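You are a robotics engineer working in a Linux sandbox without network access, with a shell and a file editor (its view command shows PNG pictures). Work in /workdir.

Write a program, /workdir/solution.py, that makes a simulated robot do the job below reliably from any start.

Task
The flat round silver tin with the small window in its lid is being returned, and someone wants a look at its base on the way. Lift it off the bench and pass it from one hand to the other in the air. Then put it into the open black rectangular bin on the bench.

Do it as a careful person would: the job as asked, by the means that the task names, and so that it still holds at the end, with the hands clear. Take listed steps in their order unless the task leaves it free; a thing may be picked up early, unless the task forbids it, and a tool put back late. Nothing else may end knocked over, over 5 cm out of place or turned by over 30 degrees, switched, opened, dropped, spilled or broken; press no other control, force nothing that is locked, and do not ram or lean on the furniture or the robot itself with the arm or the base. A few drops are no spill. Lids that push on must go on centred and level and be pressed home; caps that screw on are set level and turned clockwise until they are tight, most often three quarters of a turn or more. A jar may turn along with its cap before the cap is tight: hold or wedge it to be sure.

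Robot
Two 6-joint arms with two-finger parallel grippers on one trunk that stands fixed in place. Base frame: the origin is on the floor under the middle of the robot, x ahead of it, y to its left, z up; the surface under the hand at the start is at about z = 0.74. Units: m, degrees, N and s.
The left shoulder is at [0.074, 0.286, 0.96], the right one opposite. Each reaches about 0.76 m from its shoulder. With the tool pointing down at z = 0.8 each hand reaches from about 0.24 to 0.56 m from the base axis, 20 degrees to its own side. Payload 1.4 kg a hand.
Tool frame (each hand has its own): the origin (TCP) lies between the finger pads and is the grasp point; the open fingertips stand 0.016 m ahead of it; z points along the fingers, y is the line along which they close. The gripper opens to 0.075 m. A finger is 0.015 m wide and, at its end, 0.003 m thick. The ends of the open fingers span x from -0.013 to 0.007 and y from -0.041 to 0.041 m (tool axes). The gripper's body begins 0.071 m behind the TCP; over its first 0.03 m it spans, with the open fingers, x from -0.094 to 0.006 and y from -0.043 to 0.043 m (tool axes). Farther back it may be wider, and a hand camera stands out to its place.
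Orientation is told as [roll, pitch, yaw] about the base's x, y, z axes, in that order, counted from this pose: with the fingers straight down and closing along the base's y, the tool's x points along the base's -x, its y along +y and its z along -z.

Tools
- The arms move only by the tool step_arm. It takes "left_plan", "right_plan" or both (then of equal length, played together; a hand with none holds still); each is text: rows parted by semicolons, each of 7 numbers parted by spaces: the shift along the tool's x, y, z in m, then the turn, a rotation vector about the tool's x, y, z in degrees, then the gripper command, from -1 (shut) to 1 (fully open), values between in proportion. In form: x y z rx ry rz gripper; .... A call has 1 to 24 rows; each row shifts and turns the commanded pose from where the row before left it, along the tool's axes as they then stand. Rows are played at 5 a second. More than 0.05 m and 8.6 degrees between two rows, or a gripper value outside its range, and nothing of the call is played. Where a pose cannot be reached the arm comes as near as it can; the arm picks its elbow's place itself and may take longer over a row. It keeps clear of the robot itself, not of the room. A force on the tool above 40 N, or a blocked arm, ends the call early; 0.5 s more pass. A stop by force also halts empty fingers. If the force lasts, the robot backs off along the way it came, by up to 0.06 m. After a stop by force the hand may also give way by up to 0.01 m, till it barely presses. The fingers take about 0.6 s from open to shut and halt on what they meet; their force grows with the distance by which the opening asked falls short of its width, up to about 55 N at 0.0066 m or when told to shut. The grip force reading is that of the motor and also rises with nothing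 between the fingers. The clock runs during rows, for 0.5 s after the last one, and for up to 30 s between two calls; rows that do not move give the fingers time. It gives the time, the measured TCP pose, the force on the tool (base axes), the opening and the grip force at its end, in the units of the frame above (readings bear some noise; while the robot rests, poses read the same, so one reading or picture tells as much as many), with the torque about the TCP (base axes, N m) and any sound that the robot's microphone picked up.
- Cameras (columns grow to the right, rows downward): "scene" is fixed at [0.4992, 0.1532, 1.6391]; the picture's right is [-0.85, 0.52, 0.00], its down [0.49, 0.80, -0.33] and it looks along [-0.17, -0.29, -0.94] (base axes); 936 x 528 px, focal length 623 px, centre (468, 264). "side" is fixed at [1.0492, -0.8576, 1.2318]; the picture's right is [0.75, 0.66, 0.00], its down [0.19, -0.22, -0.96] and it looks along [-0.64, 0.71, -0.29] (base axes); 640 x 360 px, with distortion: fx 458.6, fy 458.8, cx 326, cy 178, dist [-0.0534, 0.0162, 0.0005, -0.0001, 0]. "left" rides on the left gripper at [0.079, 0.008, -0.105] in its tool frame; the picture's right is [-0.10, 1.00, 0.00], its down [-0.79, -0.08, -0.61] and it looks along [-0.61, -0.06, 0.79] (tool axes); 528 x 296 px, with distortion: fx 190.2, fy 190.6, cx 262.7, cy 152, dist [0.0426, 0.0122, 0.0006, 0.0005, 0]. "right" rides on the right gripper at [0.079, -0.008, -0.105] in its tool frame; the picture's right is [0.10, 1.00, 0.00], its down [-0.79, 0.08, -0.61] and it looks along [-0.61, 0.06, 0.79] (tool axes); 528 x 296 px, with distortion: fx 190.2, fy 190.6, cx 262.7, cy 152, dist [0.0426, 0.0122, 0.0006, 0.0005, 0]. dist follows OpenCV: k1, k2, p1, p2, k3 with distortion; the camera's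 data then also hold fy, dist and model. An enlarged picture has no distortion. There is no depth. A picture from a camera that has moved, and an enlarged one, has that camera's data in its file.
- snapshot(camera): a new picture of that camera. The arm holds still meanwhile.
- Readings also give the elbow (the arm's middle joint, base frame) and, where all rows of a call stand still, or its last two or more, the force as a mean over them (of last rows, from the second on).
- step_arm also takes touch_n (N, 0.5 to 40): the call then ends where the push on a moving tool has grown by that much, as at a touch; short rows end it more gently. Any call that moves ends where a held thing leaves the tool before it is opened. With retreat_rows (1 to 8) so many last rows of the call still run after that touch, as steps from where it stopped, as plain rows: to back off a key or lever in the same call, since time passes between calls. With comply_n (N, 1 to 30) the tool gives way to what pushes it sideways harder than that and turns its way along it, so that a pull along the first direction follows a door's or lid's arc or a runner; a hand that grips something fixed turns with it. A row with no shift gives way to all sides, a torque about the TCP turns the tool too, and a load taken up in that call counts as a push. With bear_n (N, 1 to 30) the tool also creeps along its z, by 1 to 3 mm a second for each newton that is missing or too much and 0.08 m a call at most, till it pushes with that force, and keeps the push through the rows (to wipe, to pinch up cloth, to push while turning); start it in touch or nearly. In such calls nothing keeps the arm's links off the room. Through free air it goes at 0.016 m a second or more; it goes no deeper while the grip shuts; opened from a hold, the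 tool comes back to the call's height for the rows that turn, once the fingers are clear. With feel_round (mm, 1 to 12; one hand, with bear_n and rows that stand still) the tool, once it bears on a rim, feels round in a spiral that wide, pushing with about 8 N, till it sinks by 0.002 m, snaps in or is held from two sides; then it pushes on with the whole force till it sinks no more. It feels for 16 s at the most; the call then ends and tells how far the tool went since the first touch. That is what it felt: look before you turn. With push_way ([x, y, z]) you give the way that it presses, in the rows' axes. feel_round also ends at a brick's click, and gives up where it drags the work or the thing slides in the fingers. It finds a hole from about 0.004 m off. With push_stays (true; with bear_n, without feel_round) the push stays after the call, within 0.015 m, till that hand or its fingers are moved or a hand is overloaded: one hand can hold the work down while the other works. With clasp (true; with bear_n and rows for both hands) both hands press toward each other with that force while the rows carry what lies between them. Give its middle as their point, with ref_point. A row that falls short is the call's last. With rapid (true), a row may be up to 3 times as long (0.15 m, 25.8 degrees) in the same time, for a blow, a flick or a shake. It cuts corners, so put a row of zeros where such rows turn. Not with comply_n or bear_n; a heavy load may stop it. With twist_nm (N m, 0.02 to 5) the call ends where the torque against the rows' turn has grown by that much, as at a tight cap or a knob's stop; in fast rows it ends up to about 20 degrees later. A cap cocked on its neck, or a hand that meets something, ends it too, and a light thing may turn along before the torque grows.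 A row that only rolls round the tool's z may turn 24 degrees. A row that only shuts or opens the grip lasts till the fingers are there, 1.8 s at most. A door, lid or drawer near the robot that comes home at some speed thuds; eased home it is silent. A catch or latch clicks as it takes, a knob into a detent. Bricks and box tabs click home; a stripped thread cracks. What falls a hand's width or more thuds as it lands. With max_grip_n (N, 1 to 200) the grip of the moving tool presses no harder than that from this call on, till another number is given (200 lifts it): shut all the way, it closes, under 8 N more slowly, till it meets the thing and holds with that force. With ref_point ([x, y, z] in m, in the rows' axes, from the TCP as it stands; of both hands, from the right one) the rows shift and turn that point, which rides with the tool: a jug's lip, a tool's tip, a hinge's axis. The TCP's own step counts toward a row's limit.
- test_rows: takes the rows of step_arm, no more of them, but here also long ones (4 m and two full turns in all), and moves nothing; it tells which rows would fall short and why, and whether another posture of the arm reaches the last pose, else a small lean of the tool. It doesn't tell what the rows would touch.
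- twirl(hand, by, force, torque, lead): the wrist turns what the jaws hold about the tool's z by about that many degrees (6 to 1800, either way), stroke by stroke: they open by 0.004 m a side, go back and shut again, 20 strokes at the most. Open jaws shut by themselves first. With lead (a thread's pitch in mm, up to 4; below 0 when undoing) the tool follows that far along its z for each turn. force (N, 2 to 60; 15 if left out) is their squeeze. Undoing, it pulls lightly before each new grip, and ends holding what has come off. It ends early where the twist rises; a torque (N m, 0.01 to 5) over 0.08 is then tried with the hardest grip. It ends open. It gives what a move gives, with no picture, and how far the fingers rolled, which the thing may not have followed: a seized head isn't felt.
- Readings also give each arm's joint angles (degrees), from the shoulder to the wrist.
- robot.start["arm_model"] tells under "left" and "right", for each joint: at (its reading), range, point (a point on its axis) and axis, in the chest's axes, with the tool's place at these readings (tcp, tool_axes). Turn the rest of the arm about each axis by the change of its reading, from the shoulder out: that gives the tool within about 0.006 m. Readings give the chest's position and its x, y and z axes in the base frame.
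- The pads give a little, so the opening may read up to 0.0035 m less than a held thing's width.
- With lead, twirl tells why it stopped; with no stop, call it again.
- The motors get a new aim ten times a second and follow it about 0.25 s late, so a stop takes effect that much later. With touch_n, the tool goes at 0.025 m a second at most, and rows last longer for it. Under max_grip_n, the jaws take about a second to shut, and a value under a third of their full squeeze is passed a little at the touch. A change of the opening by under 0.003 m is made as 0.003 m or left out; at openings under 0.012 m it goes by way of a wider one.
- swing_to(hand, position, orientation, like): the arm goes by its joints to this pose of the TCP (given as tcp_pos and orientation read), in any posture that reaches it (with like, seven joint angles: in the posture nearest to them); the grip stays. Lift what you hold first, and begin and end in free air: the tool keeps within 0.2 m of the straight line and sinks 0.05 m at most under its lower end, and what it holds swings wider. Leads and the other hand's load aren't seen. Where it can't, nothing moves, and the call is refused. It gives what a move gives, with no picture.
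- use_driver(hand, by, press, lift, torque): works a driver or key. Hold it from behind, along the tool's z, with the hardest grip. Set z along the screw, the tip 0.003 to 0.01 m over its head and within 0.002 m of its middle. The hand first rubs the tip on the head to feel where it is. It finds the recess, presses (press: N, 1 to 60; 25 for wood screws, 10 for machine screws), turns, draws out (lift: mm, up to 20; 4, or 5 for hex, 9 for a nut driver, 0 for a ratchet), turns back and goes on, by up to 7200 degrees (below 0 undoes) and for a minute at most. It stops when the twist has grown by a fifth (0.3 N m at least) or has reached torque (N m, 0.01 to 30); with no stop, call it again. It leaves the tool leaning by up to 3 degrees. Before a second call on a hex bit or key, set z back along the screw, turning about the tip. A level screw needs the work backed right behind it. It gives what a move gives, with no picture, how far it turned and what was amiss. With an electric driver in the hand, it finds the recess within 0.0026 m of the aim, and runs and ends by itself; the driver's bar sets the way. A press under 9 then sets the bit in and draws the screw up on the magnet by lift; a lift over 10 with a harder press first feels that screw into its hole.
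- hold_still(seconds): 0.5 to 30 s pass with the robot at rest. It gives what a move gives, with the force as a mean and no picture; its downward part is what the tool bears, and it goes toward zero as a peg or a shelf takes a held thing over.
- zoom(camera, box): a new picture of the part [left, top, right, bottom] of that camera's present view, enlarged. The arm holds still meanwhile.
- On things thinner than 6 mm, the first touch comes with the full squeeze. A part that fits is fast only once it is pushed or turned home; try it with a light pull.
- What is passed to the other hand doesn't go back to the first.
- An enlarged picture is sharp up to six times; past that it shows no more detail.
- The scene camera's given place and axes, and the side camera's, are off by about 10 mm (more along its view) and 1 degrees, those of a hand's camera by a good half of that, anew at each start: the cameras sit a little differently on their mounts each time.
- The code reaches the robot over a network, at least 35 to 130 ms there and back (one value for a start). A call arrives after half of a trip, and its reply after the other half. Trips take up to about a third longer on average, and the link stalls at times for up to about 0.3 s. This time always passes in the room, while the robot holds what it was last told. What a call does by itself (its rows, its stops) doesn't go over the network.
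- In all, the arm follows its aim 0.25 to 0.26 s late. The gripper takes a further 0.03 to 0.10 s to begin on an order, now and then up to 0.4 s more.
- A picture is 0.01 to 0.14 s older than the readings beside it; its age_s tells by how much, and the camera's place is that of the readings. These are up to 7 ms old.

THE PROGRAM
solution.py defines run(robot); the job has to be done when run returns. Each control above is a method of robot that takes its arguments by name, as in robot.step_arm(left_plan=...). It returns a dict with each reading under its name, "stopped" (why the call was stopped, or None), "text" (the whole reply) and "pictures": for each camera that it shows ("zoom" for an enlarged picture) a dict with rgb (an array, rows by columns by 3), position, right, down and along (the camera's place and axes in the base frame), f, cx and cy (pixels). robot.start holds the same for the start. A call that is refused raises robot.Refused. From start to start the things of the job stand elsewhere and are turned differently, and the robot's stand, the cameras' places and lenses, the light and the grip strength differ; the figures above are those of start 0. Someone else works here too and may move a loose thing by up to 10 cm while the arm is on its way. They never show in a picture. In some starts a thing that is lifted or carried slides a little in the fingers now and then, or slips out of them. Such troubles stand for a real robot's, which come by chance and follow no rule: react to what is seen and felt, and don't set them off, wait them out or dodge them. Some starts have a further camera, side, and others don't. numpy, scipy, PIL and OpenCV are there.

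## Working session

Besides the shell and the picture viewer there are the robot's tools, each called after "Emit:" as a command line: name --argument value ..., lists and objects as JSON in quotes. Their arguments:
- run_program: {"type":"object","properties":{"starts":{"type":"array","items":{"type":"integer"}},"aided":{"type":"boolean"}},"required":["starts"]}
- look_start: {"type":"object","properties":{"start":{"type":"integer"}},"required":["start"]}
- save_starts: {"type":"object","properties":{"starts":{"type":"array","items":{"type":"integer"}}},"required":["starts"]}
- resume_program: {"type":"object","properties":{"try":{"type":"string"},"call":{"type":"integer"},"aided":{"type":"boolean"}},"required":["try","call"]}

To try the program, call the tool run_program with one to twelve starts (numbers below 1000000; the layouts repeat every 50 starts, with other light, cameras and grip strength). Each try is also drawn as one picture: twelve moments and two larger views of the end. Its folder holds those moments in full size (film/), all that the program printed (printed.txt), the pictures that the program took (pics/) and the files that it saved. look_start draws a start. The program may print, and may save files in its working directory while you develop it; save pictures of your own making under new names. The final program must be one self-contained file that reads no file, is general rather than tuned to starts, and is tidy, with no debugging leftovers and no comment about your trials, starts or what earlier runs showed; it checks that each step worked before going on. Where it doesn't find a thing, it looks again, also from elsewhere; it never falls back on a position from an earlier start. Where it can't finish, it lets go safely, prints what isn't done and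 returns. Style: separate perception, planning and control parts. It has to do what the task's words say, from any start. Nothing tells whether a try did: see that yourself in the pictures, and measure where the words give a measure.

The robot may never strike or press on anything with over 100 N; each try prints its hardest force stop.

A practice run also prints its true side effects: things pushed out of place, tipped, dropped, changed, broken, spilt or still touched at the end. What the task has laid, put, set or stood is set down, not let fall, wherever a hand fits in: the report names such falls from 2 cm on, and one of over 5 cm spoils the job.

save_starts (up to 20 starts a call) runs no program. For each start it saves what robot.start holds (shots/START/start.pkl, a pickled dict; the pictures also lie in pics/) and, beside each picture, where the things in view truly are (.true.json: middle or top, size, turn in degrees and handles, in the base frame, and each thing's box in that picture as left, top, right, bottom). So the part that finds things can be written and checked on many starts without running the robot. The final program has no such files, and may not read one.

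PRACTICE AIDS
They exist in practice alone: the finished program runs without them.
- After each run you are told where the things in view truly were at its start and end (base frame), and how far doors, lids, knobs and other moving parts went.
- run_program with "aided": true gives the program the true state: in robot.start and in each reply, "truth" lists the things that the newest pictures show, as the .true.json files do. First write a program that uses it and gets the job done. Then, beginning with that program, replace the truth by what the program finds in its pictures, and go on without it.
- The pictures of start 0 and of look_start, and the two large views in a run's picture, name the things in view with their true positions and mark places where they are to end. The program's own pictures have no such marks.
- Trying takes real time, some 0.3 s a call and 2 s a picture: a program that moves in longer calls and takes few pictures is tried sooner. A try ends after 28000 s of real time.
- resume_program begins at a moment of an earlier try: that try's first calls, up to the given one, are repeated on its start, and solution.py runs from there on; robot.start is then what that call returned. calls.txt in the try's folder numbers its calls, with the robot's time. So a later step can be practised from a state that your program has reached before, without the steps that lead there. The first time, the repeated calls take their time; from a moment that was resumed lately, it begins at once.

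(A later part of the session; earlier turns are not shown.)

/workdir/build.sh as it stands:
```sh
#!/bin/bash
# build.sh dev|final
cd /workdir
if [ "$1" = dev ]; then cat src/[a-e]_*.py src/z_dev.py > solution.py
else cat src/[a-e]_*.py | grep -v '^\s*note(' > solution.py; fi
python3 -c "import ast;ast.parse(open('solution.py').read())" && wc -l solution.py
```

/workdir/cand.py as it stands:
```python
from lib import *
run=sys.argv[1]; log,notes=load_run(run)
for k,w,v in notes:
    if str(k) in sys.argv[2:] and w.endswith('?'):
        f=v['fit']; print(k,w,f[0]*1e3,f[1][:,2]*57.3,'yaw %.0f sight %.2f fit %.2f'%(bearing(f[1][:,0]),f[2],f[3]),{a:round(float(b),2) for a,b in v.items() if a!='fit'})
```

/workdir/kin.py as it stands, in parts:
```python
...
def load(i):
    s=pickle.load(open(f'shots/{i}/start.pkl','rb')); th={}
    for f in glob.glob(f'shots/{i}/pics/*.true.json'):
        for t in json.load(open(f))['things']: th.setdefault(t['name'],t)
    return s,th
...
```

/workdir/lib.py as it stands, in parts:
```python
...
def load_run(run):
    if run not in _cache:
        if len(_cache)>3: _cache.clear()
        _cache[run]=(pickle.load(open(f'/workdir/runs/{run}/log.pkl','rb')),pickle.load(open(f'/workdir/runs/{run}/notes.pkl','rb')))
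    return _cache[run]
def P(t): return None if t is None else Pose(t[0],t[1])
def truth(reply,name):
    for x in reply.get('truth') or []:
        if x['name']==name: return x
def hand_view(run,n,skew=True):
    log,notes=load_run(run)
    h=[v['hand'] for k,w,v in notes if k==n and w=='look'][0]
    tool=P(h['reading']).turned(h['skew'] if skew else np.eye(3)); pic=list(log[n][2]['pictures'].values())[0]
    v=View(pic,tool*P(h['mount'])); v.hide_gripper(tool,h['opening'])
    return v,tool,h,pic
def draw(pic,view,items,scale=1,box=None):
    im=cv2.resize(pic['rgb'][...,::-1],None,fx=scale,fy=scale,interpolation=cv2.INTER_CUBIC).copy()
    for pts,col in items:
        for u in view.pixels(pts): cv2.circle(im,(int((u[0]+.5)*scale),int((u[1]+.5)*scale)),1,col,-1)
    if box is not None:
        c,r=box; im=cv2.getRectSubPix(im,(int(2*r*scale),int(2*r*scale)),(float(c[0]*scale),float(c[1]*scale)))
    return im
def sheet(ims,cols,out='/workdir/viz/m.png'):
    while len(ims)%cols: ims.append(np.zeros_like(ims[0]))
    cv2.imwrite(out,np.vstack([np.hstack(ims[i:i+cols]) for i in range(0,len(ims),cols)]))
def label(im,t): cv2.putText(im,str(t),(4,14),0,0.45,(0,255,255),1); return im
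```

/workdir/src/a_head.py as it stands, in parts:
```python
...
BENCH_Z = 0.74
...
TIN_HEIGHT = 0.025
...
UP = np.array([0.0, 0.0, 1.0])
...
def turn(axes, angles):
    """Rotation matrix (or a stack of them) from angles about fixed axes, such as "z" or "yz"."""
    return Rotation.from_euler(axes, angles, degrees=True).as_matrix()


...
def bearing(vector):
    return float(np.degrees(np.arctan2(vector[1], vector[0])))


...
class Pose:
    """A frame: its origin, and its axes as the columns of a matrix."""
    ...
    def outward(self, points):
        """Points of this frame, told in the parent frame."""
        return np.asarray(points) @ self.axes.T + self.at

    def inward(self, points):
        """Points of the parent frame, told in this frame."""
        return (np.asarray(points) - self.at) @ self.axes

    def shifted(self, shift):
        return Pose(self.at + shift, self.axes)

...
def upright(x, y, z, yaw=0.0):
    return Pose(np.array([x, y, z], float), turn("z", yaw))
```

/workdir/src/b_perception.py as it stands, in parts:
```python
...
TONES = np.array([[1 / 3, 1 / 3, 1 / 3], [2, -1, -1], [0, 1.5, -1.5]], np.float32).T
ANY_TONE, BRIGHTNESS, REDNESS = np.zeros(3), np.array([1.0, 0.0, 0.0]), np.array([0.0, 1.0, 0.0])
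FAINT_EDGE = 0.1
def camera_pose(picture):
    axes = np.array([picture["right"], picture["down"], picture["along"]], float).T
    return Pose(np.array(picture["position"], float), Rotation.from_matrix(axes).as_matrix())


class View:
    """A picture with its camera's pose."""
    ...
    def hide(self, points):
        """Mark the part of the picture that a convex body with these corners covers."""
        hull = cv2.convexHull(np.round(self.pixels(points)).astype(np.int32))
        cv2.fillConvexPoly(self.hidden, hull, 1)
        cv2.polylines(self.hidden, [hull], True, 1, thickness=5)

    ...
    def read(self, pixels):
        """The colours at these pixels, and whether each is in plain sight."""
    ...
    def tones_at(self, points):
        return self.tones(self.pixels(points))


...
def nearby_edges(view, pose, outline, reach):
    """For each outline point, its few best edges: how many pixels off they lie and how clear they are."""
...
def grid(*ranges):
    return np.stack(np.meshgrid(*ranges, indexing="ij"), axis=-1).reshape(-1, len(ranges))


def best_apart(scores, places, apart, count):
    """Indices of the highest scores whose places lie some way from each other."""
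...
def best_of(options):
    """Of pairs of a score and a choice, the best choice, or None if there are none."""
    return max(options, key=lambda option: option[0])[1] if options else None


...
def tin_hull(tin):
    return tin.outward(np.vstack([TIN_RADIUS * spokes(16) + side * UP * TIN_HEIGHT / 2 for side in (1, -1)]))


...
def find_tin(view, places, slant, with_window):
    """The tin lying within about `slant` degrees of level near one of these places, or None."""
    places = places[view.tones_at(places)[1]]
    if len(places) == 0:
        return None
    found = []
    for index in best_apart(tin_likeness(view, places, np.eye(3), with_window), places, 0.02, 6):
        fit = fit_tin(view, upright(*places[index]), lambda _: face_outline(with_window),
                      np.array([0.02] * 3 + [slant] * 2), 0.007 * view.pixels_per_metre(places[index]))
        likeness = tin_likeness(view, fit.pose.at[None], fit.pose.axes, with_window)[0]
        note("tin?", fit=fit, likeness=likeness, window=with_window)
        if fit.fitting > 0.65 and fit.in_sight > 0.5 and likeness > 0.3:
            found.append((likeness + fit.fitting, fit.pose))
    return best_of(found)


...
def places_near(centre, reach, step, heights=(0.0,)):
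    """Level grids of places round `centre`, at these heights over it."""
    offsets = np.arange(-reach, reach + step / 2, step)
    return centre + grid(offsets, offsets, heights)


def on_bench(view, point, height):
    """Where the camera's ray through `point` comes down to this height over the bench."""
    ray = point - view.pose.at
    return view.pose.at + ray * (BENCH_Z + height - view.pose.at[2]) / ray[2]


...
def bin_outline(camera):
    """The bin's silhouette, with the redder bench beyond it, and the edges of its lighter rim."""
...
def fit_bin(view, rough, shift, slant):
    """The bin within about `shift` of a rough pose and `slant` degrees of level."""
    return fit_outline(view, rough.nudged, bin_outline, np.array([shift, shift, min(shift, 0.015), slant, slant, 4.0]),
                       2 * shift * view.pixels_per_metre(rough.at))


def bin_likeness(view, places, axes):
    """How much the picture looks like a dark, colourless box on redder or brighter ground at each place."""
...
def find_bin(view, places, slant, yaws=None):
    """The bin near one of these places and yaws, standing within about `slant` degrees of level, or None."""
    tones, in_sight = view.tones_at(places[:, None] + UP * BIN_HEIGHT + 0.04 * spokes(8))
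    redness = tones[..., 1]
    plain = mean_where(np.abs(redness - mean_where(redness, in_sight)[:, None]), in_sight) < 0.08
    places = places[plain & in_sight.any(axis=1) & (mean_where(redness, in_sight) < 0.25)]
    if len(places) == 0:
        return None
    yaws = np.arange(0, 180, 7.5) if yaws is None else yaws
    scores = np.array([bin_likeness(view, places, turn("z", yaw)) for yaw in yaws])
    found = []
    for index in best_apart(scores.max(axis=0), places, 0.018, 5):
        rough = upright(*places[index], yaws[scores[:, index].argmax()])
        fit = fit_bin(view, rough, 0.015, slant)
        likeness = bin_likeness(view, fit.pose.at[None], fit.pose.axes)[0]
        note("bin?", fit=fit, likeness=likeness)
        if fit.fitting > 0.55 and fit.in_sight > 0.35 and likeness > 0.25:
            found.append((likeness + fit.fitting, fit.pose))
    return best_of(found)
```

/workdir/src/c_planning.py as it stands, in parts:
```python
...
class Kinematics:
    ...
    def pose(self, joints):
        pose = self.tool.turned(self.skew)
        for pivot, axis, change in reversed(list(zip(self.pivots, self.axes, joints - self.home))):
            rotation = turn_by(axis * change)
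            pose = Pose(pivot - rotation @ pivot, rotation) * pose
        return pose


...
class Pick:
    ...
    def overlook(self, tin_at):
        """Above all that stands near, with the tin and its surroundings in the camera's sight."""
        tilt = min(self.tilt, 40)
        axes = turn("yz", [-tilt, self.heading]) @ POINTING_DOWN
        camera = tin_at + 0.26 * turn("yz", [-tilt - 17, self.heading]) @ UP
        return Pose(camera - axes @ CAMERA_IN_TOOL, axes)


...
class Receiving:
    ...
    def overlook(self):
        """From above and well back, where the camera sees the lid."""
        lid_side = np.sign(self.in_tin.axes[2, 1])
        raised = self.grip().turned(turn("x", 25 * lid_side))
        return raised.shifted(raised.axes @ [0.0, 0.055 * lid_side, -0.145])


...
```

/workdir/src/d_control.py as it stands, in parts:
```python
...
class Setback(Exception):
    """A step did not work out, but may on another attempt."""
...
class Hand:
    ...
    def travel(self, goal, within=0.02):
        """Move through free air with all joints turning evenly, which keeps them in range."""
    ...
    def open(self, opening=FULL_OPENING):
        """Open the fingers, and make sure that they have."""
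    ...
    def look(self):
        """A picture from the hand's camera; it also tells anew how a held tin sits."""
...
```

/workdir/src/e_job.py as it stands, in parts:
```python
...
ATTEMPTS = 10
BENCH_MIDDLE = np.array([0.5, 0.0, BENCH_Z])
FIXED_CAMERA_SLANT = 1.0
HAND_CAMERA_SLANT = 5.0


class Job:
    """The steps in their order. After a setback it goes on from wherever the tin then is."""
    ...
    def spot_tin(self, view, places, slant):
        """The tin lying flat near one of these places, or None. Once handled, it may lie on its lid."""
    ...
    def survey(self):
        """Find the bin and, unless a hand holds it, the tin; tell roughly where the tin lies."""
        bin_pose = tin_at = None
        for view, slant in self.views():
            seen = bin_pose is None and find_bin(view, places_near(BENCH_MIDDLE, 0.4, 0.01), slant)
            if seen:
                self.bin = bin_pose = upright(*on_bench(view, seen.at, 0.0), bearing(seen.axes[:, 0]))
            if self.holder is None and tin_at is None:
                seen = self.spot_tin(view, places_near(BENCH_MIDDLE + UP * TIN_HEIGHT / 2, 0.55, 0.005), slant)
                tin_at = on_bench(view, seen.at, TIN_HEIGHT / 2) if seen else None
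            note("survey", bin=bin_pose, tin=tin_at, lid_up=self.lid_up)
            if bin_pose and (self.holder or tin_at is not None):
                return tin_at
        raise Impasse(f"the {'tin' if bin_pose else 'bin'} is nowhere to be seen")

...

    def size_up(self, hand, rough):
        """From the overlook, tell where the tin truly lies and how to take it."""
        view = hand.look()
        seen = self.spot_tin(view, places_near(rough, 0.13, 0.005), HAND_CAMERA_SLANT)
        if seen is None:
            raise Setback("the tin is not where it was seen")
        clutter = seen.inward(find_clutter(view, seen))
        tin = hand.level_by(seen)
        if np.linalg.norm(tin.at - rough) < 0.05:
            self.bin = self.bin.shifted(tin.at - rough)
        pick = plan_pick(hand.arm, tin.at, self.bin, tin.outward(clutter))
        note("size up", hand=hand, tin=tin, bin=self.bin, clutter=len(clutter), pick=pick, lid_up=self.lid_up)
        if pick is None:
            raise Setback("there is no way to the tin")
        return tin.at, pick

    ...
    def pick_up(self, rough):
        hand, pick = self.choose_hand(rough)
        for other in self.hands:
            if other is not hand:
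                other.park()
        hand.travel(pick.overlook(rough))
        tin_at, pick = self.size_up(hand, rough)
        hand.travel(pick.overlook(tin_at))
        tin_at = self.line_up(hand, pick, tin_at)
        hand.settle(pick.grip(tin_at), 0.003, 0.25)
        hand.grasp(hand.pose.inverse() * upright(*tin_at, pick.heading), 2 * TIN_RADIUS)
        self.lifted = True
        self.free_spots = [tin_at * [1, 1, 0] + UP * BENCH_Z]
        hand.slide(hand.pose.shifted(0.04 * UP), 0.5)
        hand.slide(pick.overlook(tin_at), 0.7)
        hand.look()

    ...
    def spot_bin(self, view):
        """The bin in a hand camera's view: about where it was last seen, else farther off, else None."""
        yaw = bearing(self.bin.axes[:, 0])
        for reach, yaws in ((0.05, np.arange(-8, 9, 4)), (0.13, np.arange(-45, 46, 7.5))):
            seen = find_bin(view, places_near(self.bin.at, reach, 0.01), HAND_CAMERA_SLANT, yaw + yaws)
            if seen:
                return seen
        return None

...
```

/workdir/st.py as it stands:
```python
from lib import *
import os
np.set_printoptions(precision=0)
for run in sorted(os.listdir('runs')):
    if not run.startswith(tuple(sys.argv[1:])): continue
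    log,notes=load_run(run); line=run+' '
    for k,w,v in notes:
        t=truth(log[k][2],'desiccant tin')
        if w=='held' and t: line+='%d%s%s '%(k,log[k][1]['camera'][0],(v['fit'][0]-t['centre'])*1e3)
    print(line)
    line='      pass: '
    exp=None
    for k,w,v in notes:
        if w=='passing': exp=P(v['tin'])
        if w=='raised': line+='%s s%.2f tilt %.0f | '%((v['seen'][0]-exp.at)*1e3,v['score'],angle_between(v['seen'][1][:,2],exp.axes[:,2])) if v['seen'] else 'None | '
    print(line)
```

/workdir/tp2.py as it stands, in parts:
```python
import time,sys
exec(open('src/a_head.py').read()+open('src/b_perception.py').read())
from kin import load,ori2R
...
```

```bash
cd /workdir && cat > t17.py <<'EOF'
from lib import *
import os
for run in sorted(os.listdir('runs')):
    if not run.startswith(tuple(sys.argv[1:])): continue
    log,notes=load_run(run); best={}
    for k,w,v in notes:
        if w in('tin?','bin?'):
            sc=v['fit'][3]+v['likeness']; key=(k,w[0]+(log[k][1]['camera'][0])+('' if v.get('window',1) else '0'))
            if sc>best.get(key,(0,))[0]: best[key]=(sc,v['fit'][3],v['likeness'],v['fit'][2])
    print(run,' '.join('%d%s %.2f/%.2f/%.1f'%(k[0],k[1],*b[1:]) for k,b in best.items() if k[0]>3))
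EOF
python3 t17.py 007 008_start{10,22,32,36,39}; python3 st.py 008_start{10,22,32,36,39}
```

```text
007_start0 5tr 1.00/0.83/1.0 9tr 0.99/0.75/1.0 11tr 0.99/0.75/1.0 40bl 0.68/0.63/0.8 44bl 0.76/0.44/0.6 47bl 0.78/0.37/0.6 53bl 0.65/0.41/0.9 54tl 0.90/0.91/1.0
007_start1 5tr 1.00/0.89/1.0 9tr 0.99/0.87/1.0 11tr 0.99/0.86/1.0 40bl 0.62/0.58/0.6 43bl 0.60/0.57/0.6 45bl 0.59/0.42/0.6 54bl 0.65/0.73/0.7 55tl 0.97/0.08/1.0 55tl0 1.00/0.09/1.0 57bs 0.87/0.84/1.0 57ts 0.97/0.81/1.0
007_start13 5tr 1.00/0.90/1.0 9tr 1.00/0.95/1.0 14tr 1.00/0.96/1.0 45bl 0.73/0.29/0.7 49bl 0.83/0.50/0.7 51bl 0.73/0.44/0.6 58bl 0.84/0.59/0.9 59tl 1.00/0.90/1.0
007_start3 5tr 0.99/0.86/1.0 9tr 0.97/0.85/1.0 12tr 0.97/0.86/1.0 16bs 0.90/0.73/1.0 16ts 1.00/0.98/1.0 18tr 0.99/0.86/1.0 20tr 0.97/0.87/1.0 22tr 0.97/0.86/1.0 54bl 0.66/0.60/0.8 58bl 0.69/0.50/0.7 60bl 0.58/0.56/0.6 67bl 0.75/0.57/0.8 68tl 0.86/0.71/1.0
007_start39 5tr 0.18/0.03/0.8 7bs 0.98/0.79/1.0 7ts 1.00/0.98/1.0 9tr 0.19/0.04/0.8 11bs 0.96/0.79/1.0 11ts 1.00/0.98/1.0 13tr 0.18/0.07/0.9 15bs 0.92/0.77/1.0 15ts 1.00/0.98/1.0 17tr 0.22/0.03/0.8 19bs 0.96/0.80/1.0 19ts 1.00/0.98/1.0 21tr 0.10/0.00/0.8 23bs 0.95/0.78/1.0 23ts 1.00/0.98/1.0 25tr 0.19/0.06/0.9 27bs 0.96/0.79/1.0 27ts 1.00/0.98/1.0 29tr 0.20/0.05/0.8 31bs 0.96/0.78/1.0 31ts 1.00/0.98/1.0 33tr 0.19/-0.01/0.8 35bs 0.94/0.81/1.0 35ts 1.00/0.98/1.0 37tr 0.19/0.06/0.9 39bs 0.96/0.82/1.0 39ts 1.00/0.98/1.0 41tr 0.17/0.05/0.9
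007_start7 5tr 0.96/0.86/1.0 9tr 0.97/0.87/1.0 11tr 0.97/0.88/1.0 18bs 0.89/0.85/1.0 18ts 1.00/0.97/1.0 20tr 0.96/0.86/1.0 25tr 0.97/0.88/1.0 27tr 0.97/0.88/1.0 57bl 0.87/0.65/0.7 62bl 0.79/0.69/0.6 64bl 0.77/0.56/0.5 71bl 0.78/0.68/0.9 72tl 0.86/0.64/1.0
008_start10 5tr 0.97/0.72/1.0 7tr 0.97/0.71/1.0 12tr 0.97/0.69/1.0 41bl 0.72/0.86/0.7 43bl 0.72/0.61/0.6 46bl 0.56/0.60/0.6 56bl 0.72/0.85/0.7 56tl 0.97/0.61/1.0
008_start22 5tr 0.89/0.58/1.0 7tr 1.00/0.76/1.0 10tr 1.00/0.78/1.0 39bl 0.62/0.71/0.6 43bl 0.62/0.65/0.6 46bl 0.70/0.54/0.5 55bl 0.59/0.90/0.8 55tl 0.99/0.79/1.0
008_start32 5tr 1.00/0.88/1.0 8tr 0.99/0.88/1.0 12tr 1.00/0.87/1.0 42bl 0.56/0.69/0.8 46bl 0.68/0.71/0.8 49bl 0.63/0.69/0.8 60bl 0.70/0.79/0.8 60tl 1.00/0.93/1.0
008_start36 5tr 1.00/0.87/1.0 12bs 0.86/0.66/1.0 12ts 0.99/0.94/1.0 14tr 0.99/0.89/1.0 19tr 0.94/0.92/1.0 23tr 0.97/0.92/1.0 54bl 0.74/0.58/0.6 58bl 0.62/0.50/0.6 61bl 0.70/0.50/0.6 69bl 0.65/0.73/0.8 69tl 1.00/0.92/1.0
008_start39 5tr 0.93/0.61/1.0 9tr 0.96/0.58/1.0 13tr 0.96/0.59/1.0 44bl 0.84/0.50/0.7 47bl 0.79/0.66/0.8 49bl 0.77/0.62/0.7 57bl 0.82/0.81/0.9 57tl 0.83/0.73/1.0
008_start10 18r[0. 0. 7.] 23r[-2.  0.  5.] 35l[-2.  5.  1.] 41l[1. 3. 4.] 43l[1. 4. 3.] 46l[-2.  1.  4.] 
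      pass: [ 1. -3. -7.] s1.16 tilt 3 | [ 2.  1. -5.] s0.92 tilt 2 | [ 1.  5. -4.] s1.03 tilt 2 | 
008_start22 16r[-2.  1. 10.] 21r[-4.  3. 10.] 33l[-2. -4.  6.] 39l[-0. -1.  7.] 43l[-2. -2.  5.] 46l[-3. -3.  6.] 
      pass: [10. -8. -4.] s1.14 tilt 2 | [ 3. -7. -6.] s1.06 tilt 3 | [ 3. -7. -3.] s0.94 tilt 3 | 
008_start32 18r[1. 1. 8.] 23r[2. 2. 9.] 36l[-4.  1.  2.] 42l[-1.  1.  4.] 46l[-2. -0.  3.] 49l[-1.  1.  3.] 
      pass: [  0. -10.  -6.] s1.03 tilt 1 | [-2. -4. -8.] s1.05 tilt 1 | [-4. -2. -7.] s0.97 tilt 1 | 
008_start36 30r[ 1. -4. -5.] 35r[ 2. -4. -3.] 48l[-6.  1. 10.] 54l[-2.  2. 10.] 58l[-4. -1. 11.] 61l[-3.  2. 10.] 
      pass: [-0. -6. 12.] s1.10 tilt 7 | [-7.  4. 12.] s1.00 tilt 3 | [-8.  4. 12.] s1.05 tilt 6 | 
008_start39 21r[-2.  4.  9.] 26r[-2.  4.  5.] 38l[-4.  2.  9.] 44l[1. 1. 8.] 47l[-1.  2.  6.] 49l[-0.  2.  6.] 
      pass: [-4. -5.  4.] s1.17 tilt 4 | [-1. 12.  8.] s0.95 tilt 7 | [-10.   6.   6.] s1.00 tilt 5 | 
```

View /workdir/runs/008_start36/film.png

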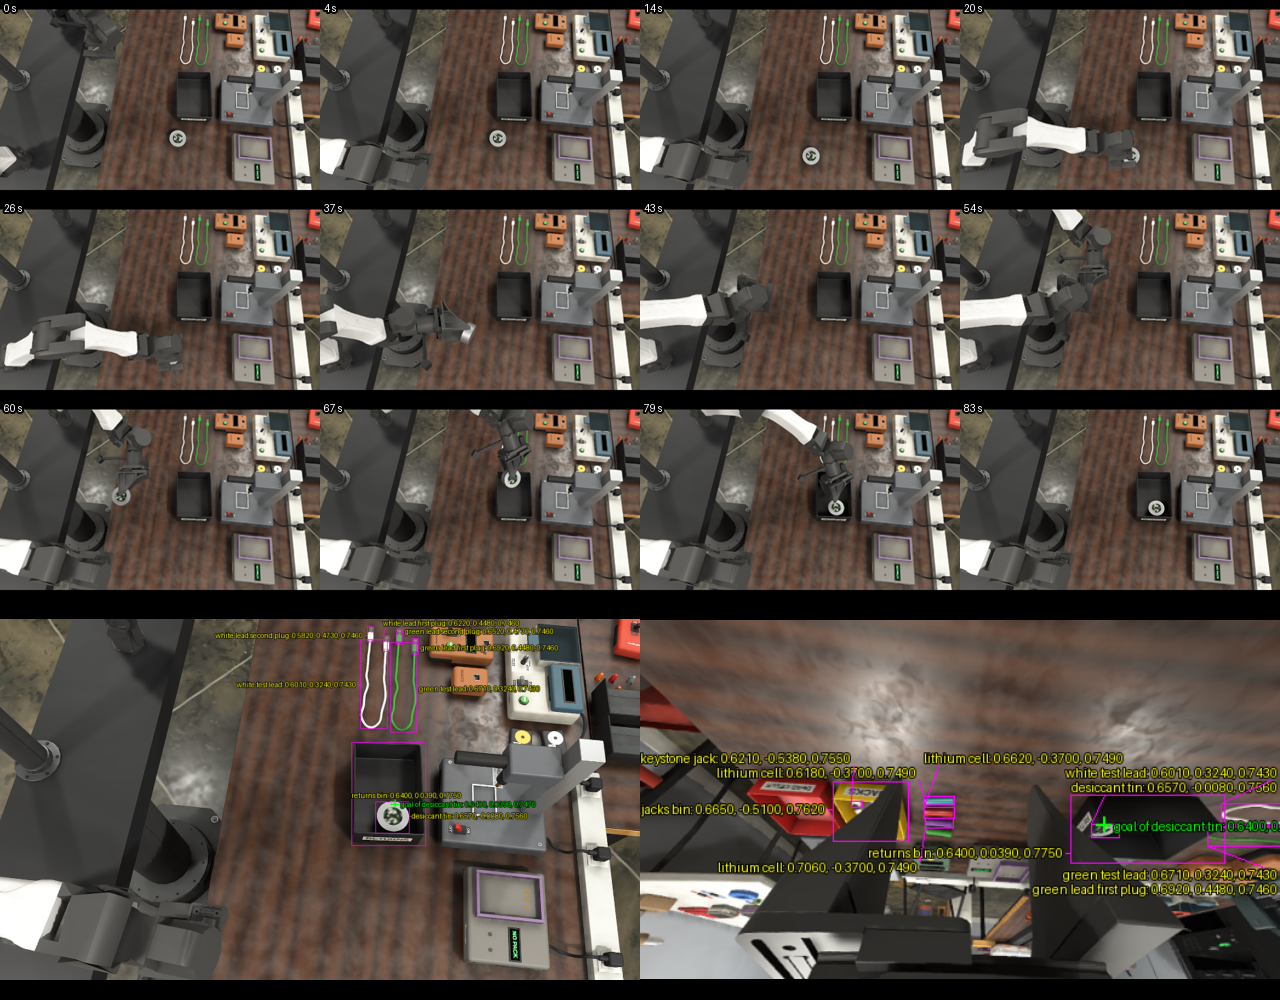

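```bash
cd /workdir && cat > t18.py <<'EOF'
from lib import *
import os
np.set_printoptions(precision=0)
for run in sorted(os.listdir('runs')):
    if not run.startswith(tuple(sys.argv[1:])): continue
    log,notes=load_run(run); by={}
    for k,w,v in notes:
        if w=='bin?' and log[k][1]['camera'] in('left','right'): by.setdefault(k,[]).append(v)
    line=run
    for k,vs in by.items():
        b=max(vs,key=lambda v:v['fit'][3]+v['likeness'])
        others=[v for v in vs if np.linalg.norm(v['fit'][0]-b['fit'][0])>0.008]
        line+=' | %d %.2f/%.2f'%(k,b['fit'][3],b['likeness'])
        if others:
            o=max(others,key=lambda v:v['fit'][3]+v['likeness']); line+=' (%.2f/%.2f d%.0f)'%(o['fit'][3],o['likeness'],1e3*np.linalg.norm(o['fit'][0]-b['fit'][0]))
    print(line)
EOF
python3 t18.py 007_start{0,1,3,7} 008_start{10,22,32,36,39}
cat > t19.py <<'EOF'
from lib import *
ims=[]
for a in sys.argv[1:]:
    run,n=a.split(':'); n=int(n); v,tool,h,pic=hand_view(run,n); log,notes=load_run(run)
    vs=[x for k,w,x in notes if k==n and w=='bin?']; b=max(vs,key=lambda v:v['fit'][3]+v['likeness']); p=Pose(*b['fit'][:2])
    o=bin_outline(p.inward(v.pose.at))
    if h['held'] is not None: v.hide(tin_hull(tool*P(h['held'])))
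    off,cl=nearby_edges(v,p,o,2.0); s=v.tones_at(p.outward(o.points))[1]; f=s&((np.abs(off)<=1.25)&(cl>0.3)).any(1)
    pic=dict(pic); pic['rgb']=(255*(pic['rgb']/255.)**0.6).astype(np.uint8)
    ims.append(label(draw(pic,v,[(p.outward(o.points[f]),(0,255,0)),(p.outward(o.points[s&~f]),(0,0,255))],1.25),a))
sheet(ims,2)
EOF
python3 t19.py 008_start32:42 008_start10:46 007_start3:60 007_start1:45 008_start22:55 007_start13:45
```

```text
007_start0 | 40 0.68/0.63 (0.32/0.76 d18) | 44 0.76/0.44 (0.44/0.39 d49) | 47 0.78/0.37 (0.32/0.34 d33) | 53 0.65/0.41 (0.21/0.57 d69)
007_start1 | 40 0.62/0.58 (0.54/0.51 d13) | 43 0.60/0.57 (0.45/0.51 d9) | 45 0.59/0.42 (0.39/0.28 d23) | 54 0.65/0.73
007_start13 | 45 0.73/0.29 (0.36/0.36 d36) | 49 0.83/0.50 (0.22/0.43 d36) | 51 0.73/0.44 (0.26/0.42 d39) | 58 0.84/0.59 (0.29/0.39 d39)
007_start3 | 54 0.66/0.60 (0.20/0.59 d50) | 58 0.69/0.50 (0.61/0.54 d10) | 60 0.58/0.56 (0.26/0.42 d29) | 67 0.75/0.57 (0.35/0.62 d61)
007_start39
007_start7 | 57 0.87/0.65 (0.44/0.45 d51) | 62 0.79/0.69 (0.12/0.26 d56) | 64 0.77/0.56 (0.30/0.31 d10) | 71 0.78/0.68 (0.29/0.42 d44)
008_start10 | 41 0.72/0.86 (0.44/0.39 d26) | 43 0.72/0.61 (0.32/0.37 d35) | 46 0.56/0.60 (0.31/0.20 d30) | 56 0.72/0.85
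008_start22 | 39 0.62/0.71 (0.34/0.74 d19) | 43 0.62/0.65 (0.29/0.53 d20) | 46 0.70/0.54 (0.53/0.41 d33) | 55 0.59/0.90 (0.27/0.44 d41)
008_start32 | 42 0.56/0.69 (0.26/0.51 d44) | 46 0.68/0.71 (0.46/0.62 d9) | 49 0.63/0.69 (0.29/0.43 d24) | 60 0.70/0.79 (0.32/0.37 d26)
008_start36 | 54 0.74/0.58 (0.35/0.76 d24) | 58 0.62/0.50 (0.39/0.61 d26) | 61 0.70/0.50 (0.39/0.49 d40) | 69 0.65/0.73 (0.32/0.35 d37)
008_start39 | 44 0.84/0.50 (0.70/0.26 d22) | 47 0.79/0.66 (0.43/0.66 d13) | 49 0.77/0.62 (0.38/0.41 d27) | 57 0.82/0.81 (0.31/0.54 d66)
```

View /workdir/viz/m.png

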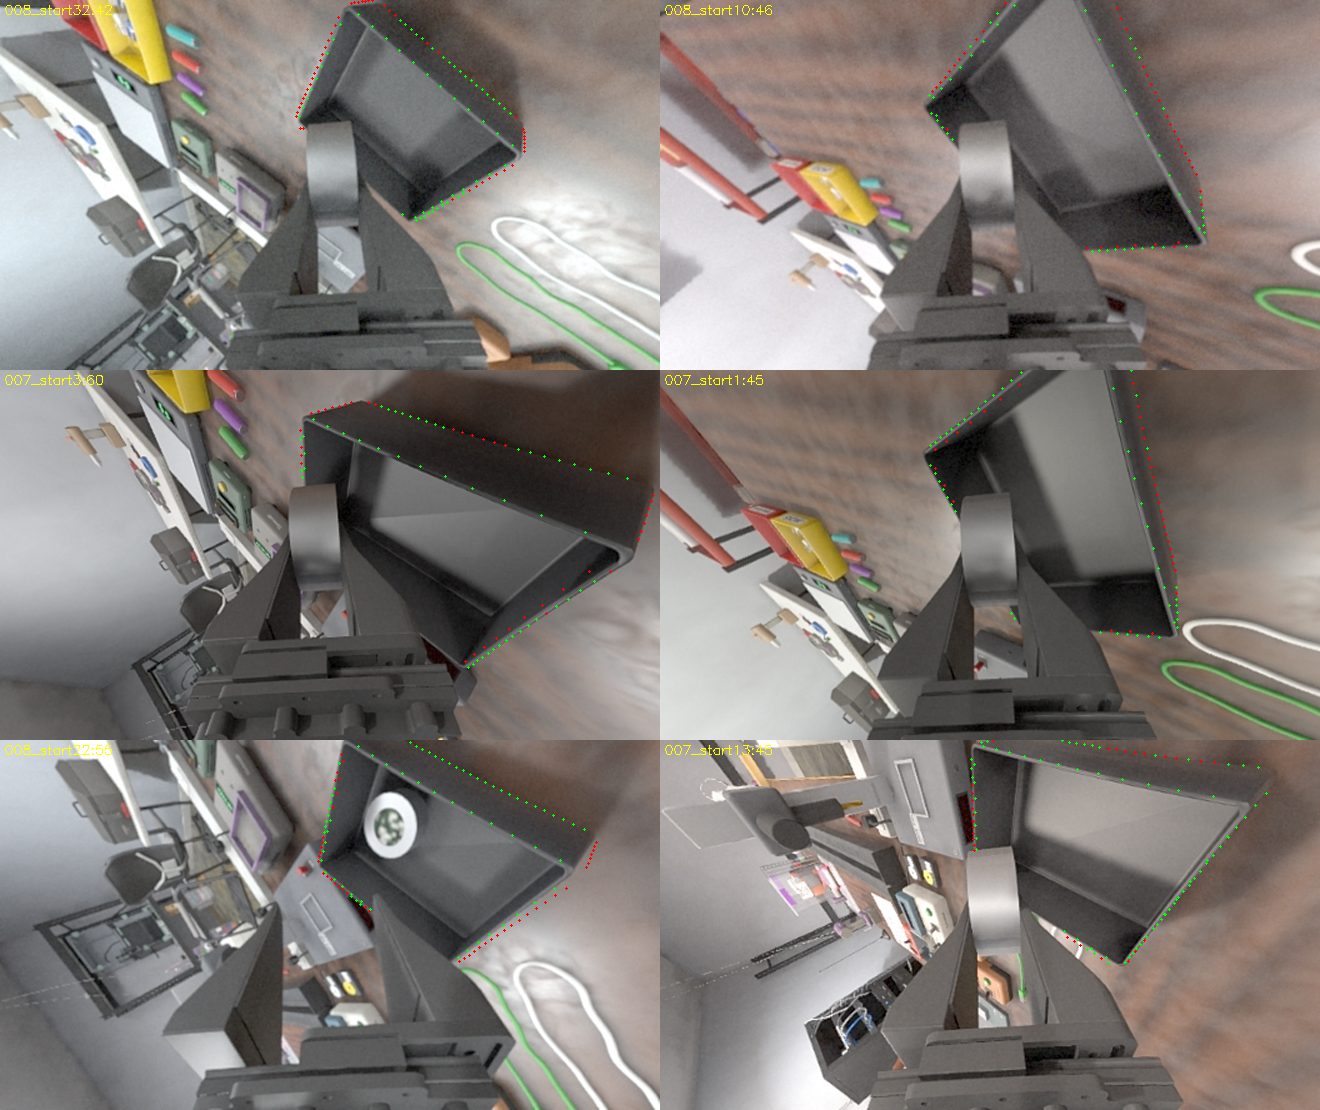

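```bash
cd /workdir && cat > t20.py <<'EOF'
import lib
from lib import *
import os
np.set_printoptions(precision=0)
N=[]
lib.note=lambda w,**k: N.append((w,k))
cases=[]
for run in sorted(os.listdir('runs')):
    if not run.startswith(tuple(sys.argv[1:])): continue
    log,notes=load_run(run)
    ks=sorted({k for k,w,v in notes if w=='bin?' and log[k][1]['camera'] in('left','right')})
    for k in ks:
        v,tool,h,pic=hand_view(run,k)
        if h['held'] is None: continue
        hf=[x for kk,w,x in notes if kk==k and w=='held'][0]
        held=P(hf['held']); v.hide(tin_hull(tool*held))
        tb,tt=truth(log[k][2],'returns bin'),truth(log[k][2],'desiccant tin')
        if not(tb and tt): continue
        cases.append((run,k,v,(tool*held).at,tb,tt))
print(len(cases))
for name,cue in (('red',[0,1,0]),('r+.3b',[.3,1,0]),('r+.6b',[.6,1,0]),('r+b',[1,1,0]),('2r+.5b',[.5,2,0]),('any',[0,0,0])):
    lib.REDNESS=np.array(cue,float); E=[];F=[];S=[]
    for run,k,v,tin,tb,tt in cases:
        N.clear(); b=np.array(tb['centre'])*[1,1,0]+[0,0,.74]
        find_bin(v,places_near(b+[0.012,-0.008,0],0.05,0.01),5.0,tb['yaw']+1+np.arange(-8,9,4))
        x=max((x for _,x in N),key=lambda x:x['fit'].fitting+x['likeness']); p=x['fit'].pose
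        e=p.inward(tin)-upright(*b,tb['yaw']).inward(tt['centre'])
        E.append(e*1e3); F.append(x['fit'].fitting); S.append(x['fit'].fitting+x['likeness'])
    E=np.array(E); n=np.linalg.norm(E,axis=1)
    print('%-7s'%name,'mean',E.mean(0),'std',E.std(0),'norm med %.1f p90 %.1f max %.1f'%(np.median(n),np.percentile(n,90),n.max()),'fit min %.2f med %.2f sum min %.2f'%(min(F),np.median(F),min(S)),cases[n.argmax()][:2])
EOF
python3 t20.py 007 008
```

```text
30
red     mean [-0.  1.  1.] std [1. 3. 2.] norm med 3.1 p90 7.8 max 10.9 fit min 0.56 med 0.70 sum min 1.00 ('008_start32', 42)
r+.3b   mean [0. 0. 3.] std [1. 3. 1.] norm med 4.3 p90 6.4 max 7.6 fit min 0.58 med 0.73 sum min 1.02 ('007_start7', 57)
r+.6b   mean [ 1. -0.  4.] std [4. 3. 1.] norm med 5.2 p90 8.2 max 20.2 fit min 0.52 med 0.71 sum min 0.96 ('008_start36', 61)
r+b     mean [ 1. -1.  4.] std [7. 4. 1.] norm med 5.4 p90 8.2 max 37.1 fit min 0.58 med 0.70 sum min 0.87 ('008_start36', 61)
2r+.5b  mean [-0.  0.  3.] std [1. 3. 1.] norm med 4.2 p90 6.0 max 9.6 fit min 0.67 med 0.77 sum min 1.06 ('007_start1', 43)
any     mean [0. 1. 4.] std [2. 3. 1.] norm med 4.7 p90 7.4 max 9.6 fit min 0.73 med 0.81 sum min 1.07 ('007_start13', 45)
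```

```bash
cd /workdir && ls runs/008_start36/film; python3 - <<'EOF'
import cv2,glob
fs=sorted(glob.glob('runs/008_start36/film/*'))
im=cv2.imread(fs[5]); print(im.shape)
h,w=im.shape[:2]
c=im[int(h*0.5):int(h*0.85),int(w*0.33):int(w*0.6)]
cv2.imwrite('viz/m.png',cv2.resize(c,None,fx=3,fy=3,interpolation=cv2.INTER_CUBIC))
EOF
```

```text
00_0s.png
01_4s.png
02_14s.png
03_20s.png
04_26s.png
05_37s.png
06_43s.png
07_54s.png
08_60s.png
09_67s.png
10_79s.png
11_83s.png
(400, 640, 3)
```

View /workdir/viz/m.png

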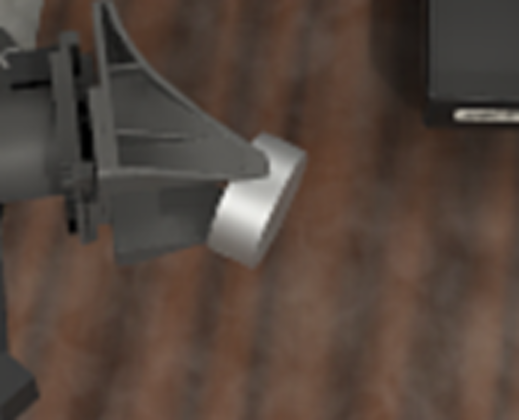

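```bash
cd /workdir && python3 - <<'EOF'
p='src/b_perception.py'; s=open(p).read()
s=s.replace('''ANY_TONE, BRIGHTNESS, REDNESS = np.zeros(3), np.array([1.0, 0.0, 0.0]), np.array([0.0, 1.0, 0.0])''',
'''ANY_TONE, BRIGHTNESS, WOOD_TONE = np.zeros(3), np.array([1.0, 0.0, 0.0]), np.array([0.5, 2.0, 0.0])''')
s=s.replace("REDNESS","WOOD_TONE")
s=s.replace("if fit.fitting > 0.65 and fit.in_sight > 0.5 and likeness > 0.3:","if fit.fitting > 0.72 and fit.in_sight > 0.5 and likeness + fit.fitting > (1.25 if with_window else 1.4):")
s=s.replace('''def on_bench(view''','''def bench_places(step, height):
    """A grid at this height over the part of the bench that the arms can get at."""
    return grid(np.arange(0.2, 0.83, step), np.arange(-0.55, 0.55, step), [BENCH_Z + height])


def on_bench(view''')
open(p,'w').write(s)

p='src/e_job.py'; s=open(p).read()
s=s.replace('''BENCH_MIDDLE = np.array([0.5, 0.0, BENCH_Z])
''','')
s=s.replace('''HAND_CAMERA_SLANT = 5.0
''','''HAND_CAMERA_SLANT = 5.0
# A hand camera that is some degrees off its reading sees the bench this much higher or lower.
SEEMING_HEIGHTS = (-0.03, -0.015, 0.0, 0.015, 0.03)
''')
s=s.replace("find_bin(view, places_near(BENCH_MIDDLE, 0.4, 0.01), slant)","find_bin(view, bench_places(0.01, 0.0), slant)")
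s=s.replace("places_near(BENCH_MIDDLE + UP * TIN_HEIGHT / 2, 0.55, 0.005)","bench_places(0.005, TIN_HEIGHT / 2)")
s=s.replace('''    def size_up(self, hand, rough):
        """From the overlook, tell where the tin truly lies and how to take it."""
        view = hand.look()
        seen = self.spot_tin(view, places_near(rough, 0.13, 0.005), HAND_CAMERA_SLANT)
        if seen is None:
            raise Setback("the tin is not where it was seen")
''','''    def size_up(self, hand, pick, rough):
        """From the overlook, or else from beside it, tell where the tin truly lies and how to take it."""
        for aside in ([0.0, 0.0, 0.0], [-0.02, 0.05, 0.03], [-0.02, -0.05, 0.03]):
            hand.travel(pick.overlook(rough).shifted(turn("z", pick.heading) @ aside))
            view = hand.look()
            seen = self.spot_tin(view, places_near(rough, 0.13, 0.005, SEEMING_HEIGHTS), HAND_CAMERA_SLANT)
            if seen:
                break
        else:
            raise Setback("the tin is not where it was seen")
''')
s=s.replace('''        hand.travel(pick.overlook(rough))
        tin_at, pick = self.size_up(hand, rough)
''','''        tin_at, pick = self.size_up(hand, pick, rough)
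''')
s=s.replace('''            seen = find_bin(view, places_near(self.bin.at, reach, 0.01), HAND_CAMERA_SLANT, yaw + yaws)''',
'''            places = places_near(self.bin.at, reach, 0.01, SEEMING_HEIGHTS[1:-1])
            seen = find_bin(view, places, HAND_CAMERA_SLANT, yaw + yaws)''')
open(p,'w').write(s)
EOF
sed -i 's/places_near(b+\[0.012,-0.008,0\],0.05,0.01)/places_near(b+[0.012,-0.008,0],0.05,0.01,HH)/; s/^for name,cue in .*/for name,HH in (("1",[0]),("3",[-.015,0,.015])):/; s/lib.REDNESS=np.array(cue,float); //' t20.py; python3 t20.py 007 008
cat > tp4.py <<'EOF'
import lib
from lib import *
np.set_printoptions(precision=0)
N=[]
lib.note=lambda w,**k: N.append((w,k))
lo,hi=int(sys.argv[1]),int(sys.argv[2])
for i in range(lo,hi):
    s,th=load(i); c=np.array(th['desiccant tin']['centre']); b=np.array(th['returns bin']['centre'])*[1,1,0]+[0,0,0.74]; line='%2d'%i
    for cam in ('scene','side'):
        if cam not in s['pictures']: continue
        v=View(s['pictures'][cam],camera_pose(s['pictures'][cam]))
        places=bench_places(0.005,.0125)
        f=find_tin(v,places,1.0,True)
        e=np.linalg.norm((on_bench(v,f.at,.0125)-c)[:2]) if f else None
        if e is None or e>0.05: line+=' %s TIN %s'%(cam,e)
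        pl=bench_places(0.01,0); N.clear(); g=find_bin(v,pl,1.0)
        e=np.linalg.norm((on_bench(v,g.at,0)-b)[:2]) if g else None
        if e is None or e>0.05: line+=' %s BIN %s'%(cam,e)
        elif cam=='scene':
            k=[k for _,k in N if k['fit'].pose is g][0]; dy=(bearing(g.axes[:,0])-th['returns bin']['yaw']+90)%180-90
            if k['fit'].fitting<0.8 or abs(dy)>3: line+=' weak bin %.2f/%.2f dyaw %.1f'%(k['fit'].fitting,k['likeness'],dy)
        far=places[np.linalg.norm(places-c,axis=1)>0.09]
        for w in (True,False):
            N.clear(); f=find_tin(v,far,1.0,w)
            if f: line+=' %s FALSE w%d %s %s'%(cam,w,f.at*1e3,['%.2f/%.2f'%(k['fit'].fitting,k['likeness']) for _,k in N if k['fit'].pose is f])
        N.clear(); g=find_bin(v,pl[np.linalg.norm(pl-b,axis=1)>0.16],1.0)
        if g: line+=' %s FALSEBIN %s %s'%(cam,g.at*1e3,['%.2f/%.2f'%(k['fit'].fitting,k['likeness']) for _,k in N if k['fit'].pose is g])
    if len(line)>2: print(line,flush=True)
EOF
python3 tp4.py 0 25 > /tmp/a.txt & python3 tp4.py 25 50 > /tmp/b.txt; wait; cat /tmp/a.txt /tmp/b.txt
```

```text
30
1       mean [-0.  0.  3.] std [1. 3. 1.] norm med 4.2 p90 6.0 max 9.6 fit min 0.67 med 0.77 sum min 1.06 ('007_start1', 43)
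3       mean [-0.  1.  3.] std [1. 3. 1.] norm med 4.2 p90 6.2 max 9.6 fit min 0.67 med 0.77 sum min 1.08 ('007_start1', 43)
 3 weak bin 0.76/0.71 dyaw 0.3
 5 weak bin 0.68/0.32 dyaw 0.5
 7 weak bin 0.80/0.89 dyaw 0.9
 8 side FALSEBIN [737. -99. 744.] ['0.57/0.44']
 9 weak bin 0.71/0.62 dyaw -0.5 side FALSEBIN [194. -46. 745.] ['0.64/0.70']
11 side FALSEBIN [ 755. -300.  741.] ['0.56/0.43']
12 weak bin 0.79/0.89 dyaw 0.3 side BIN None
16 weak bin 0.77/0.87 dyaw 0.1 side BIN 0.5264862535936135 side FALSEBIN [ 811. -493.  741.] ['0.65/0.36']
19 weak bin 0.71/0.71 dyaw 0.1
22 side FALSEBIN [ 739. -294.  736.] ['0.58/0.53']
25 scene FALSEBIN [ 742. -419.  745.] ['0.56/0.31']
27 weak bin 0.77/0.78 dyaw -1.0
29 side FALSEBIN [221. -55. 725.] ['0.58/0.79']
32 weak bin 0.58/0.70 dyaw 0.1
33 weak bin 0.79/0.87 dyaw -0.4
35 weak bin 0.61/0.65 dyaw -0.4
37 scene FALSEBIN [ 685. -461.  744.] ['0.69/0.26']
38 side TIN None
40 side FALSE w0 [ 829. -360.  754.] ['0.88/0.53']
45 weak bin 0.72/0.90 dyaw -0.7
46 side FALSEBIN [801. 547. 748.] ['0.58/0.60']
47 weak bin 0.73/0.72 dyaw 0.5
48 weak bin 0.78/0.82 dyaw -0.3
49 weak bin 0.75/0.89 dyaw -0.5
```

```bash
cd /workdir && sed -i 's/^for name,HH in .*/HH=[-.015,0,.015]\nfor name,cue in (("2r",[0,2,0]),("3r",[0,3,0]),("2r.2b",[.2,2,0]),("3r.3b",[.3,3,0])):/; s/^    E=\[\];F/    lib.WOOD_TONE=np.array(cue,float); E=[];F/' t20.py; python3 t20.py 007 008 > /tmp/a.txt &
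cat > t21.py <<'EOF'
import lib
from lib import *
N=[]
lib.note=lambda w,**k: N.append((w,k))
D=[]
for i in range(50):
    s,th=load(i); D.append((View(s['pictures']['scene'],camera_pose(s['pictures']['scene'])),np.array(th['returns bin']['centre'])*[1,1,0]+[0,0,0.74],th['returns bin']['yaw']))
for name,cue in (("r",[0,1,0]),("2r",[0,2,0]),("3r",[0,3,0]),("2r.2b",[.2,2,0]),("3r.3b",[.3,3,0])):
    lib.WOOD_TONE=np.array(cue,float); F=[];S=[];Y=[]
    for v,b,yaw in D:
        N.clear(); find_bin(v,places_near(b,0.07,0.01),1.0)
        x=max((x for _,x in N),key=lambda x:x['fit'].fitting+x['likeness']); F.append(x['fit'].fitting); S.append(x['likeness']); Y.append((bearing(x['fit'].pose.axes[:,0])-yaw+90)%180-90)
    print(name,'fit',np.round(np.sort(F)[:4]*100),np.median(F),'lik',np.round(np.sort(S)[:4]*100),'yaw',np.abs(Y).max())
EOF
python3 t21.py; wait; cat /tmp/a.txt
```

```text
r fit [62. 62. 65. 66.] 0.9225352112676056 lik [34. 59. 62. 64.] yaw 1.6629500236650614
2r fit [62. 70. 71. 72.] 0.9295774647887324 lik [34. 59. 62. 64.] yaw 1.7153860664749487
3r fit [62. 71. 73. 73.] 0.926056338028169 lik [35. 59. 62. 64.] yaw 1.7368873487242666
2r.2b fit [62. 65. 67. 69.] 0.9119718309859155 lik [34. 59. 62. 64.] yaw 1.7490909813848816
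3r.3b fit [63. 65. 67. 70.] 0.9190140845070423 lik [34. 59. 62. 64.] yaw 1.7373859703677113
30
2r      mean [0. 1. 2.] std [2. 3. 2.] norm med 3.0 p90 7.4 max 10.2 fit min 0.67 med 0.75 sum min 1.06 ('008_start22', 43)
3r      mean [1. 1. 2.] std [4. 3. 2.] norm med 3.3 p90 9.2 max 20.0 fit min 0.57 med 0.74 sum min 0.97 ('007_start0', 47)
2r.2b   mean [1. 0. 3.] std [4. 3. 1.] norm med 3.6 p90 8.0 max 20.1 fit min 0.47 med 0.74 sum min 0.88 ('007_start0', 47)
3r.3b   mean [0. 0. 3.] std [2. 3. 1.] norm med 3.8 p90 8.4 max 9.4 fit min 0.41 med 0.75 sum min 1.03 ('007_start1', 40)
```

```bash
cd /workdir && sed -i 's/np.array(\[0.5, 2.0, 0.0\])/np.array([0.0, 2.0, 0.0])/' src/b_perception.py && cat > t22.py <<'EOF'
import lib
from lib import *
import os
np.set_printoptions(precision=0)
cases=[]
for run in sorted(os.listdir('runs')):
    if not run.startswith(tuple(sys.argv[1:])): continue
    log,notes=load_run(run)
    ks=sorted({k for k,w,v in notes if w=='bin?' and log[k][1]['camera'] in('left','right')})
    for k in ks:
        v,tool,h,pic=hand_view(run,k)
        if h['held'] is None: continue
        hf=[x for kk,w,x in notes if kk==k and w=='held'][0]
        held=P(hf['held']); v.hide(tin_hull(tool*held))
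        tb,tt=truth(log[k][2],'returns bin'),truth(log[k][2],'desiccant tin')
        if not(tb and tt): continue
        cases.append((run,k,v,(tool*held).at,tb,tt))
def fb(view,places,slant,yaws,count,refit,wl):
    scores = np.array([bin_likeness(view, places, turn("z", yaw)) for yaw in yaws])
    found = []
    for index in best_apart(scores.max(axis=0), places, 0.018, count):
        fit = fit_bin(view, upright(*places[index], yaws[scores[:, index].argmax()]), 0.015, slant)
        if refit: fit=fit_bin(view,fit.pose,0.015,slant)
        found.append((wl*bin_likeness(view, fit.pose.at[None], fit.pose.axes)[0] + fit.fitting, fit))
    return best_of(found)
rng=np.random.default_rng(0)
offs=[(rng.uniform(-.02,.02,3)*[1,1,.7],rng.uniform(-3,3)) for _ in range(2*len(cases))]
for count,refit,wl in ((5,0,1),(10,0,1),(5,1,1),(10,0,.5)):
    E=[];F=[];t0=time.time()
    for (run,k,v,tin,tb,tt),(o,dy) in zip(cases*2,offs):
        b=np.array(tb['centre'])*[1,1,0]+[0,0,.74]
        f=fb(v,places_near(b+o,0.05,0.01,[-.015,0,.015]),5.0,tb['yaw']+dy+np.arange(-8,9,4),count,refit,wl); p=f.pose
        E.append((p.inward(tin)-upright(*b,tb['yaw']).inward(tt['centre']))*1e3); F.append(f.fitting)
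    E=np.array(E); n=np.linalg.norm(E,axis=1)
    print(count,refit,wl,'mean',E.mean(0),'std',E.std(0),'med %.1f'%np.median(n),np.sort(n)[-6:],'fit',np.sort(F)[:4]*100,[(cases*2)[i][:2] for i in np.argsort(-n)[:2]],'%.2fs'%((time.time()-t0)/len(E)))
EOF
python3 t22.py 007 008
```

```text
5 0 1 mean [1. 1. 3.] std [6. 4. 3.] med 3.8 [11. 11. 11. 12. 12. 44.] fit [38. 62. 63. 64.] [('007_start13', 45), ('007_start1', 43)] 0.29s
10 0 1 mean [-0.  1.  2.] std [2. 4. 3.] med 3.5 [10. 11. 11. 11. 11. 12.] fit [62. 63. 64. 64.] [('007_start1', 43), ('008_start10', 46)] 0.56s
5 1 1 mean [1. 2. 2.] std [6. 4. 2.] med 3.1 [11. 12. 12. 12. 13. 45.] fit [41. 63. 65. 65.] [('007_start13', 45), ('008_start10', 46)] 0.44s
10 0 0.5 mean [-0.  1.  2.] std [2. 4. 3.] med 3.5 [11. 11. 11. 11. 11. 12.] fit [62. 63. 64. 65.] [('007_start1', 43), ('008_start10', 46)] 0.48s
```

```bash
cd /workdir && sed -i 's/places, 0.018, 5):/places, 0.018, 10):/' src/b_perception.py && python3 cand.py 008_start5 3 | grep bin; ./build.sh dev
```

```text
3 bin? [607.9 100.5 750.1] [-1.1 -0.2 57.3] yaw 0 sight 1.00 fit 0.82 {'likeness': 0.51}
3 bin? [608.2 100.6 749.6] [-1.1 -0.2 57.3] yaw 0 sight 1.00 fit 0.82 {'likeness': 0.51}
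3 bin? [589.7 135.2 729.2] [-0.1 -0.  57.3] yaw 90 sight 1.00 fit 0.31 {'likeness': 0.07}
3 bin? [691.2 106.4 748.9] [ 0.1  0.1 57.3] yaw 7 sight 1.00 fit 0.21 {'likeness': 0.33}
3 bin? [701.5  99.1 730.7] [ 0.   0.4 57.3] yaw -0 sight 1.00 fit 0.25 {'likeness': 0.43}
1375 solution.py
```

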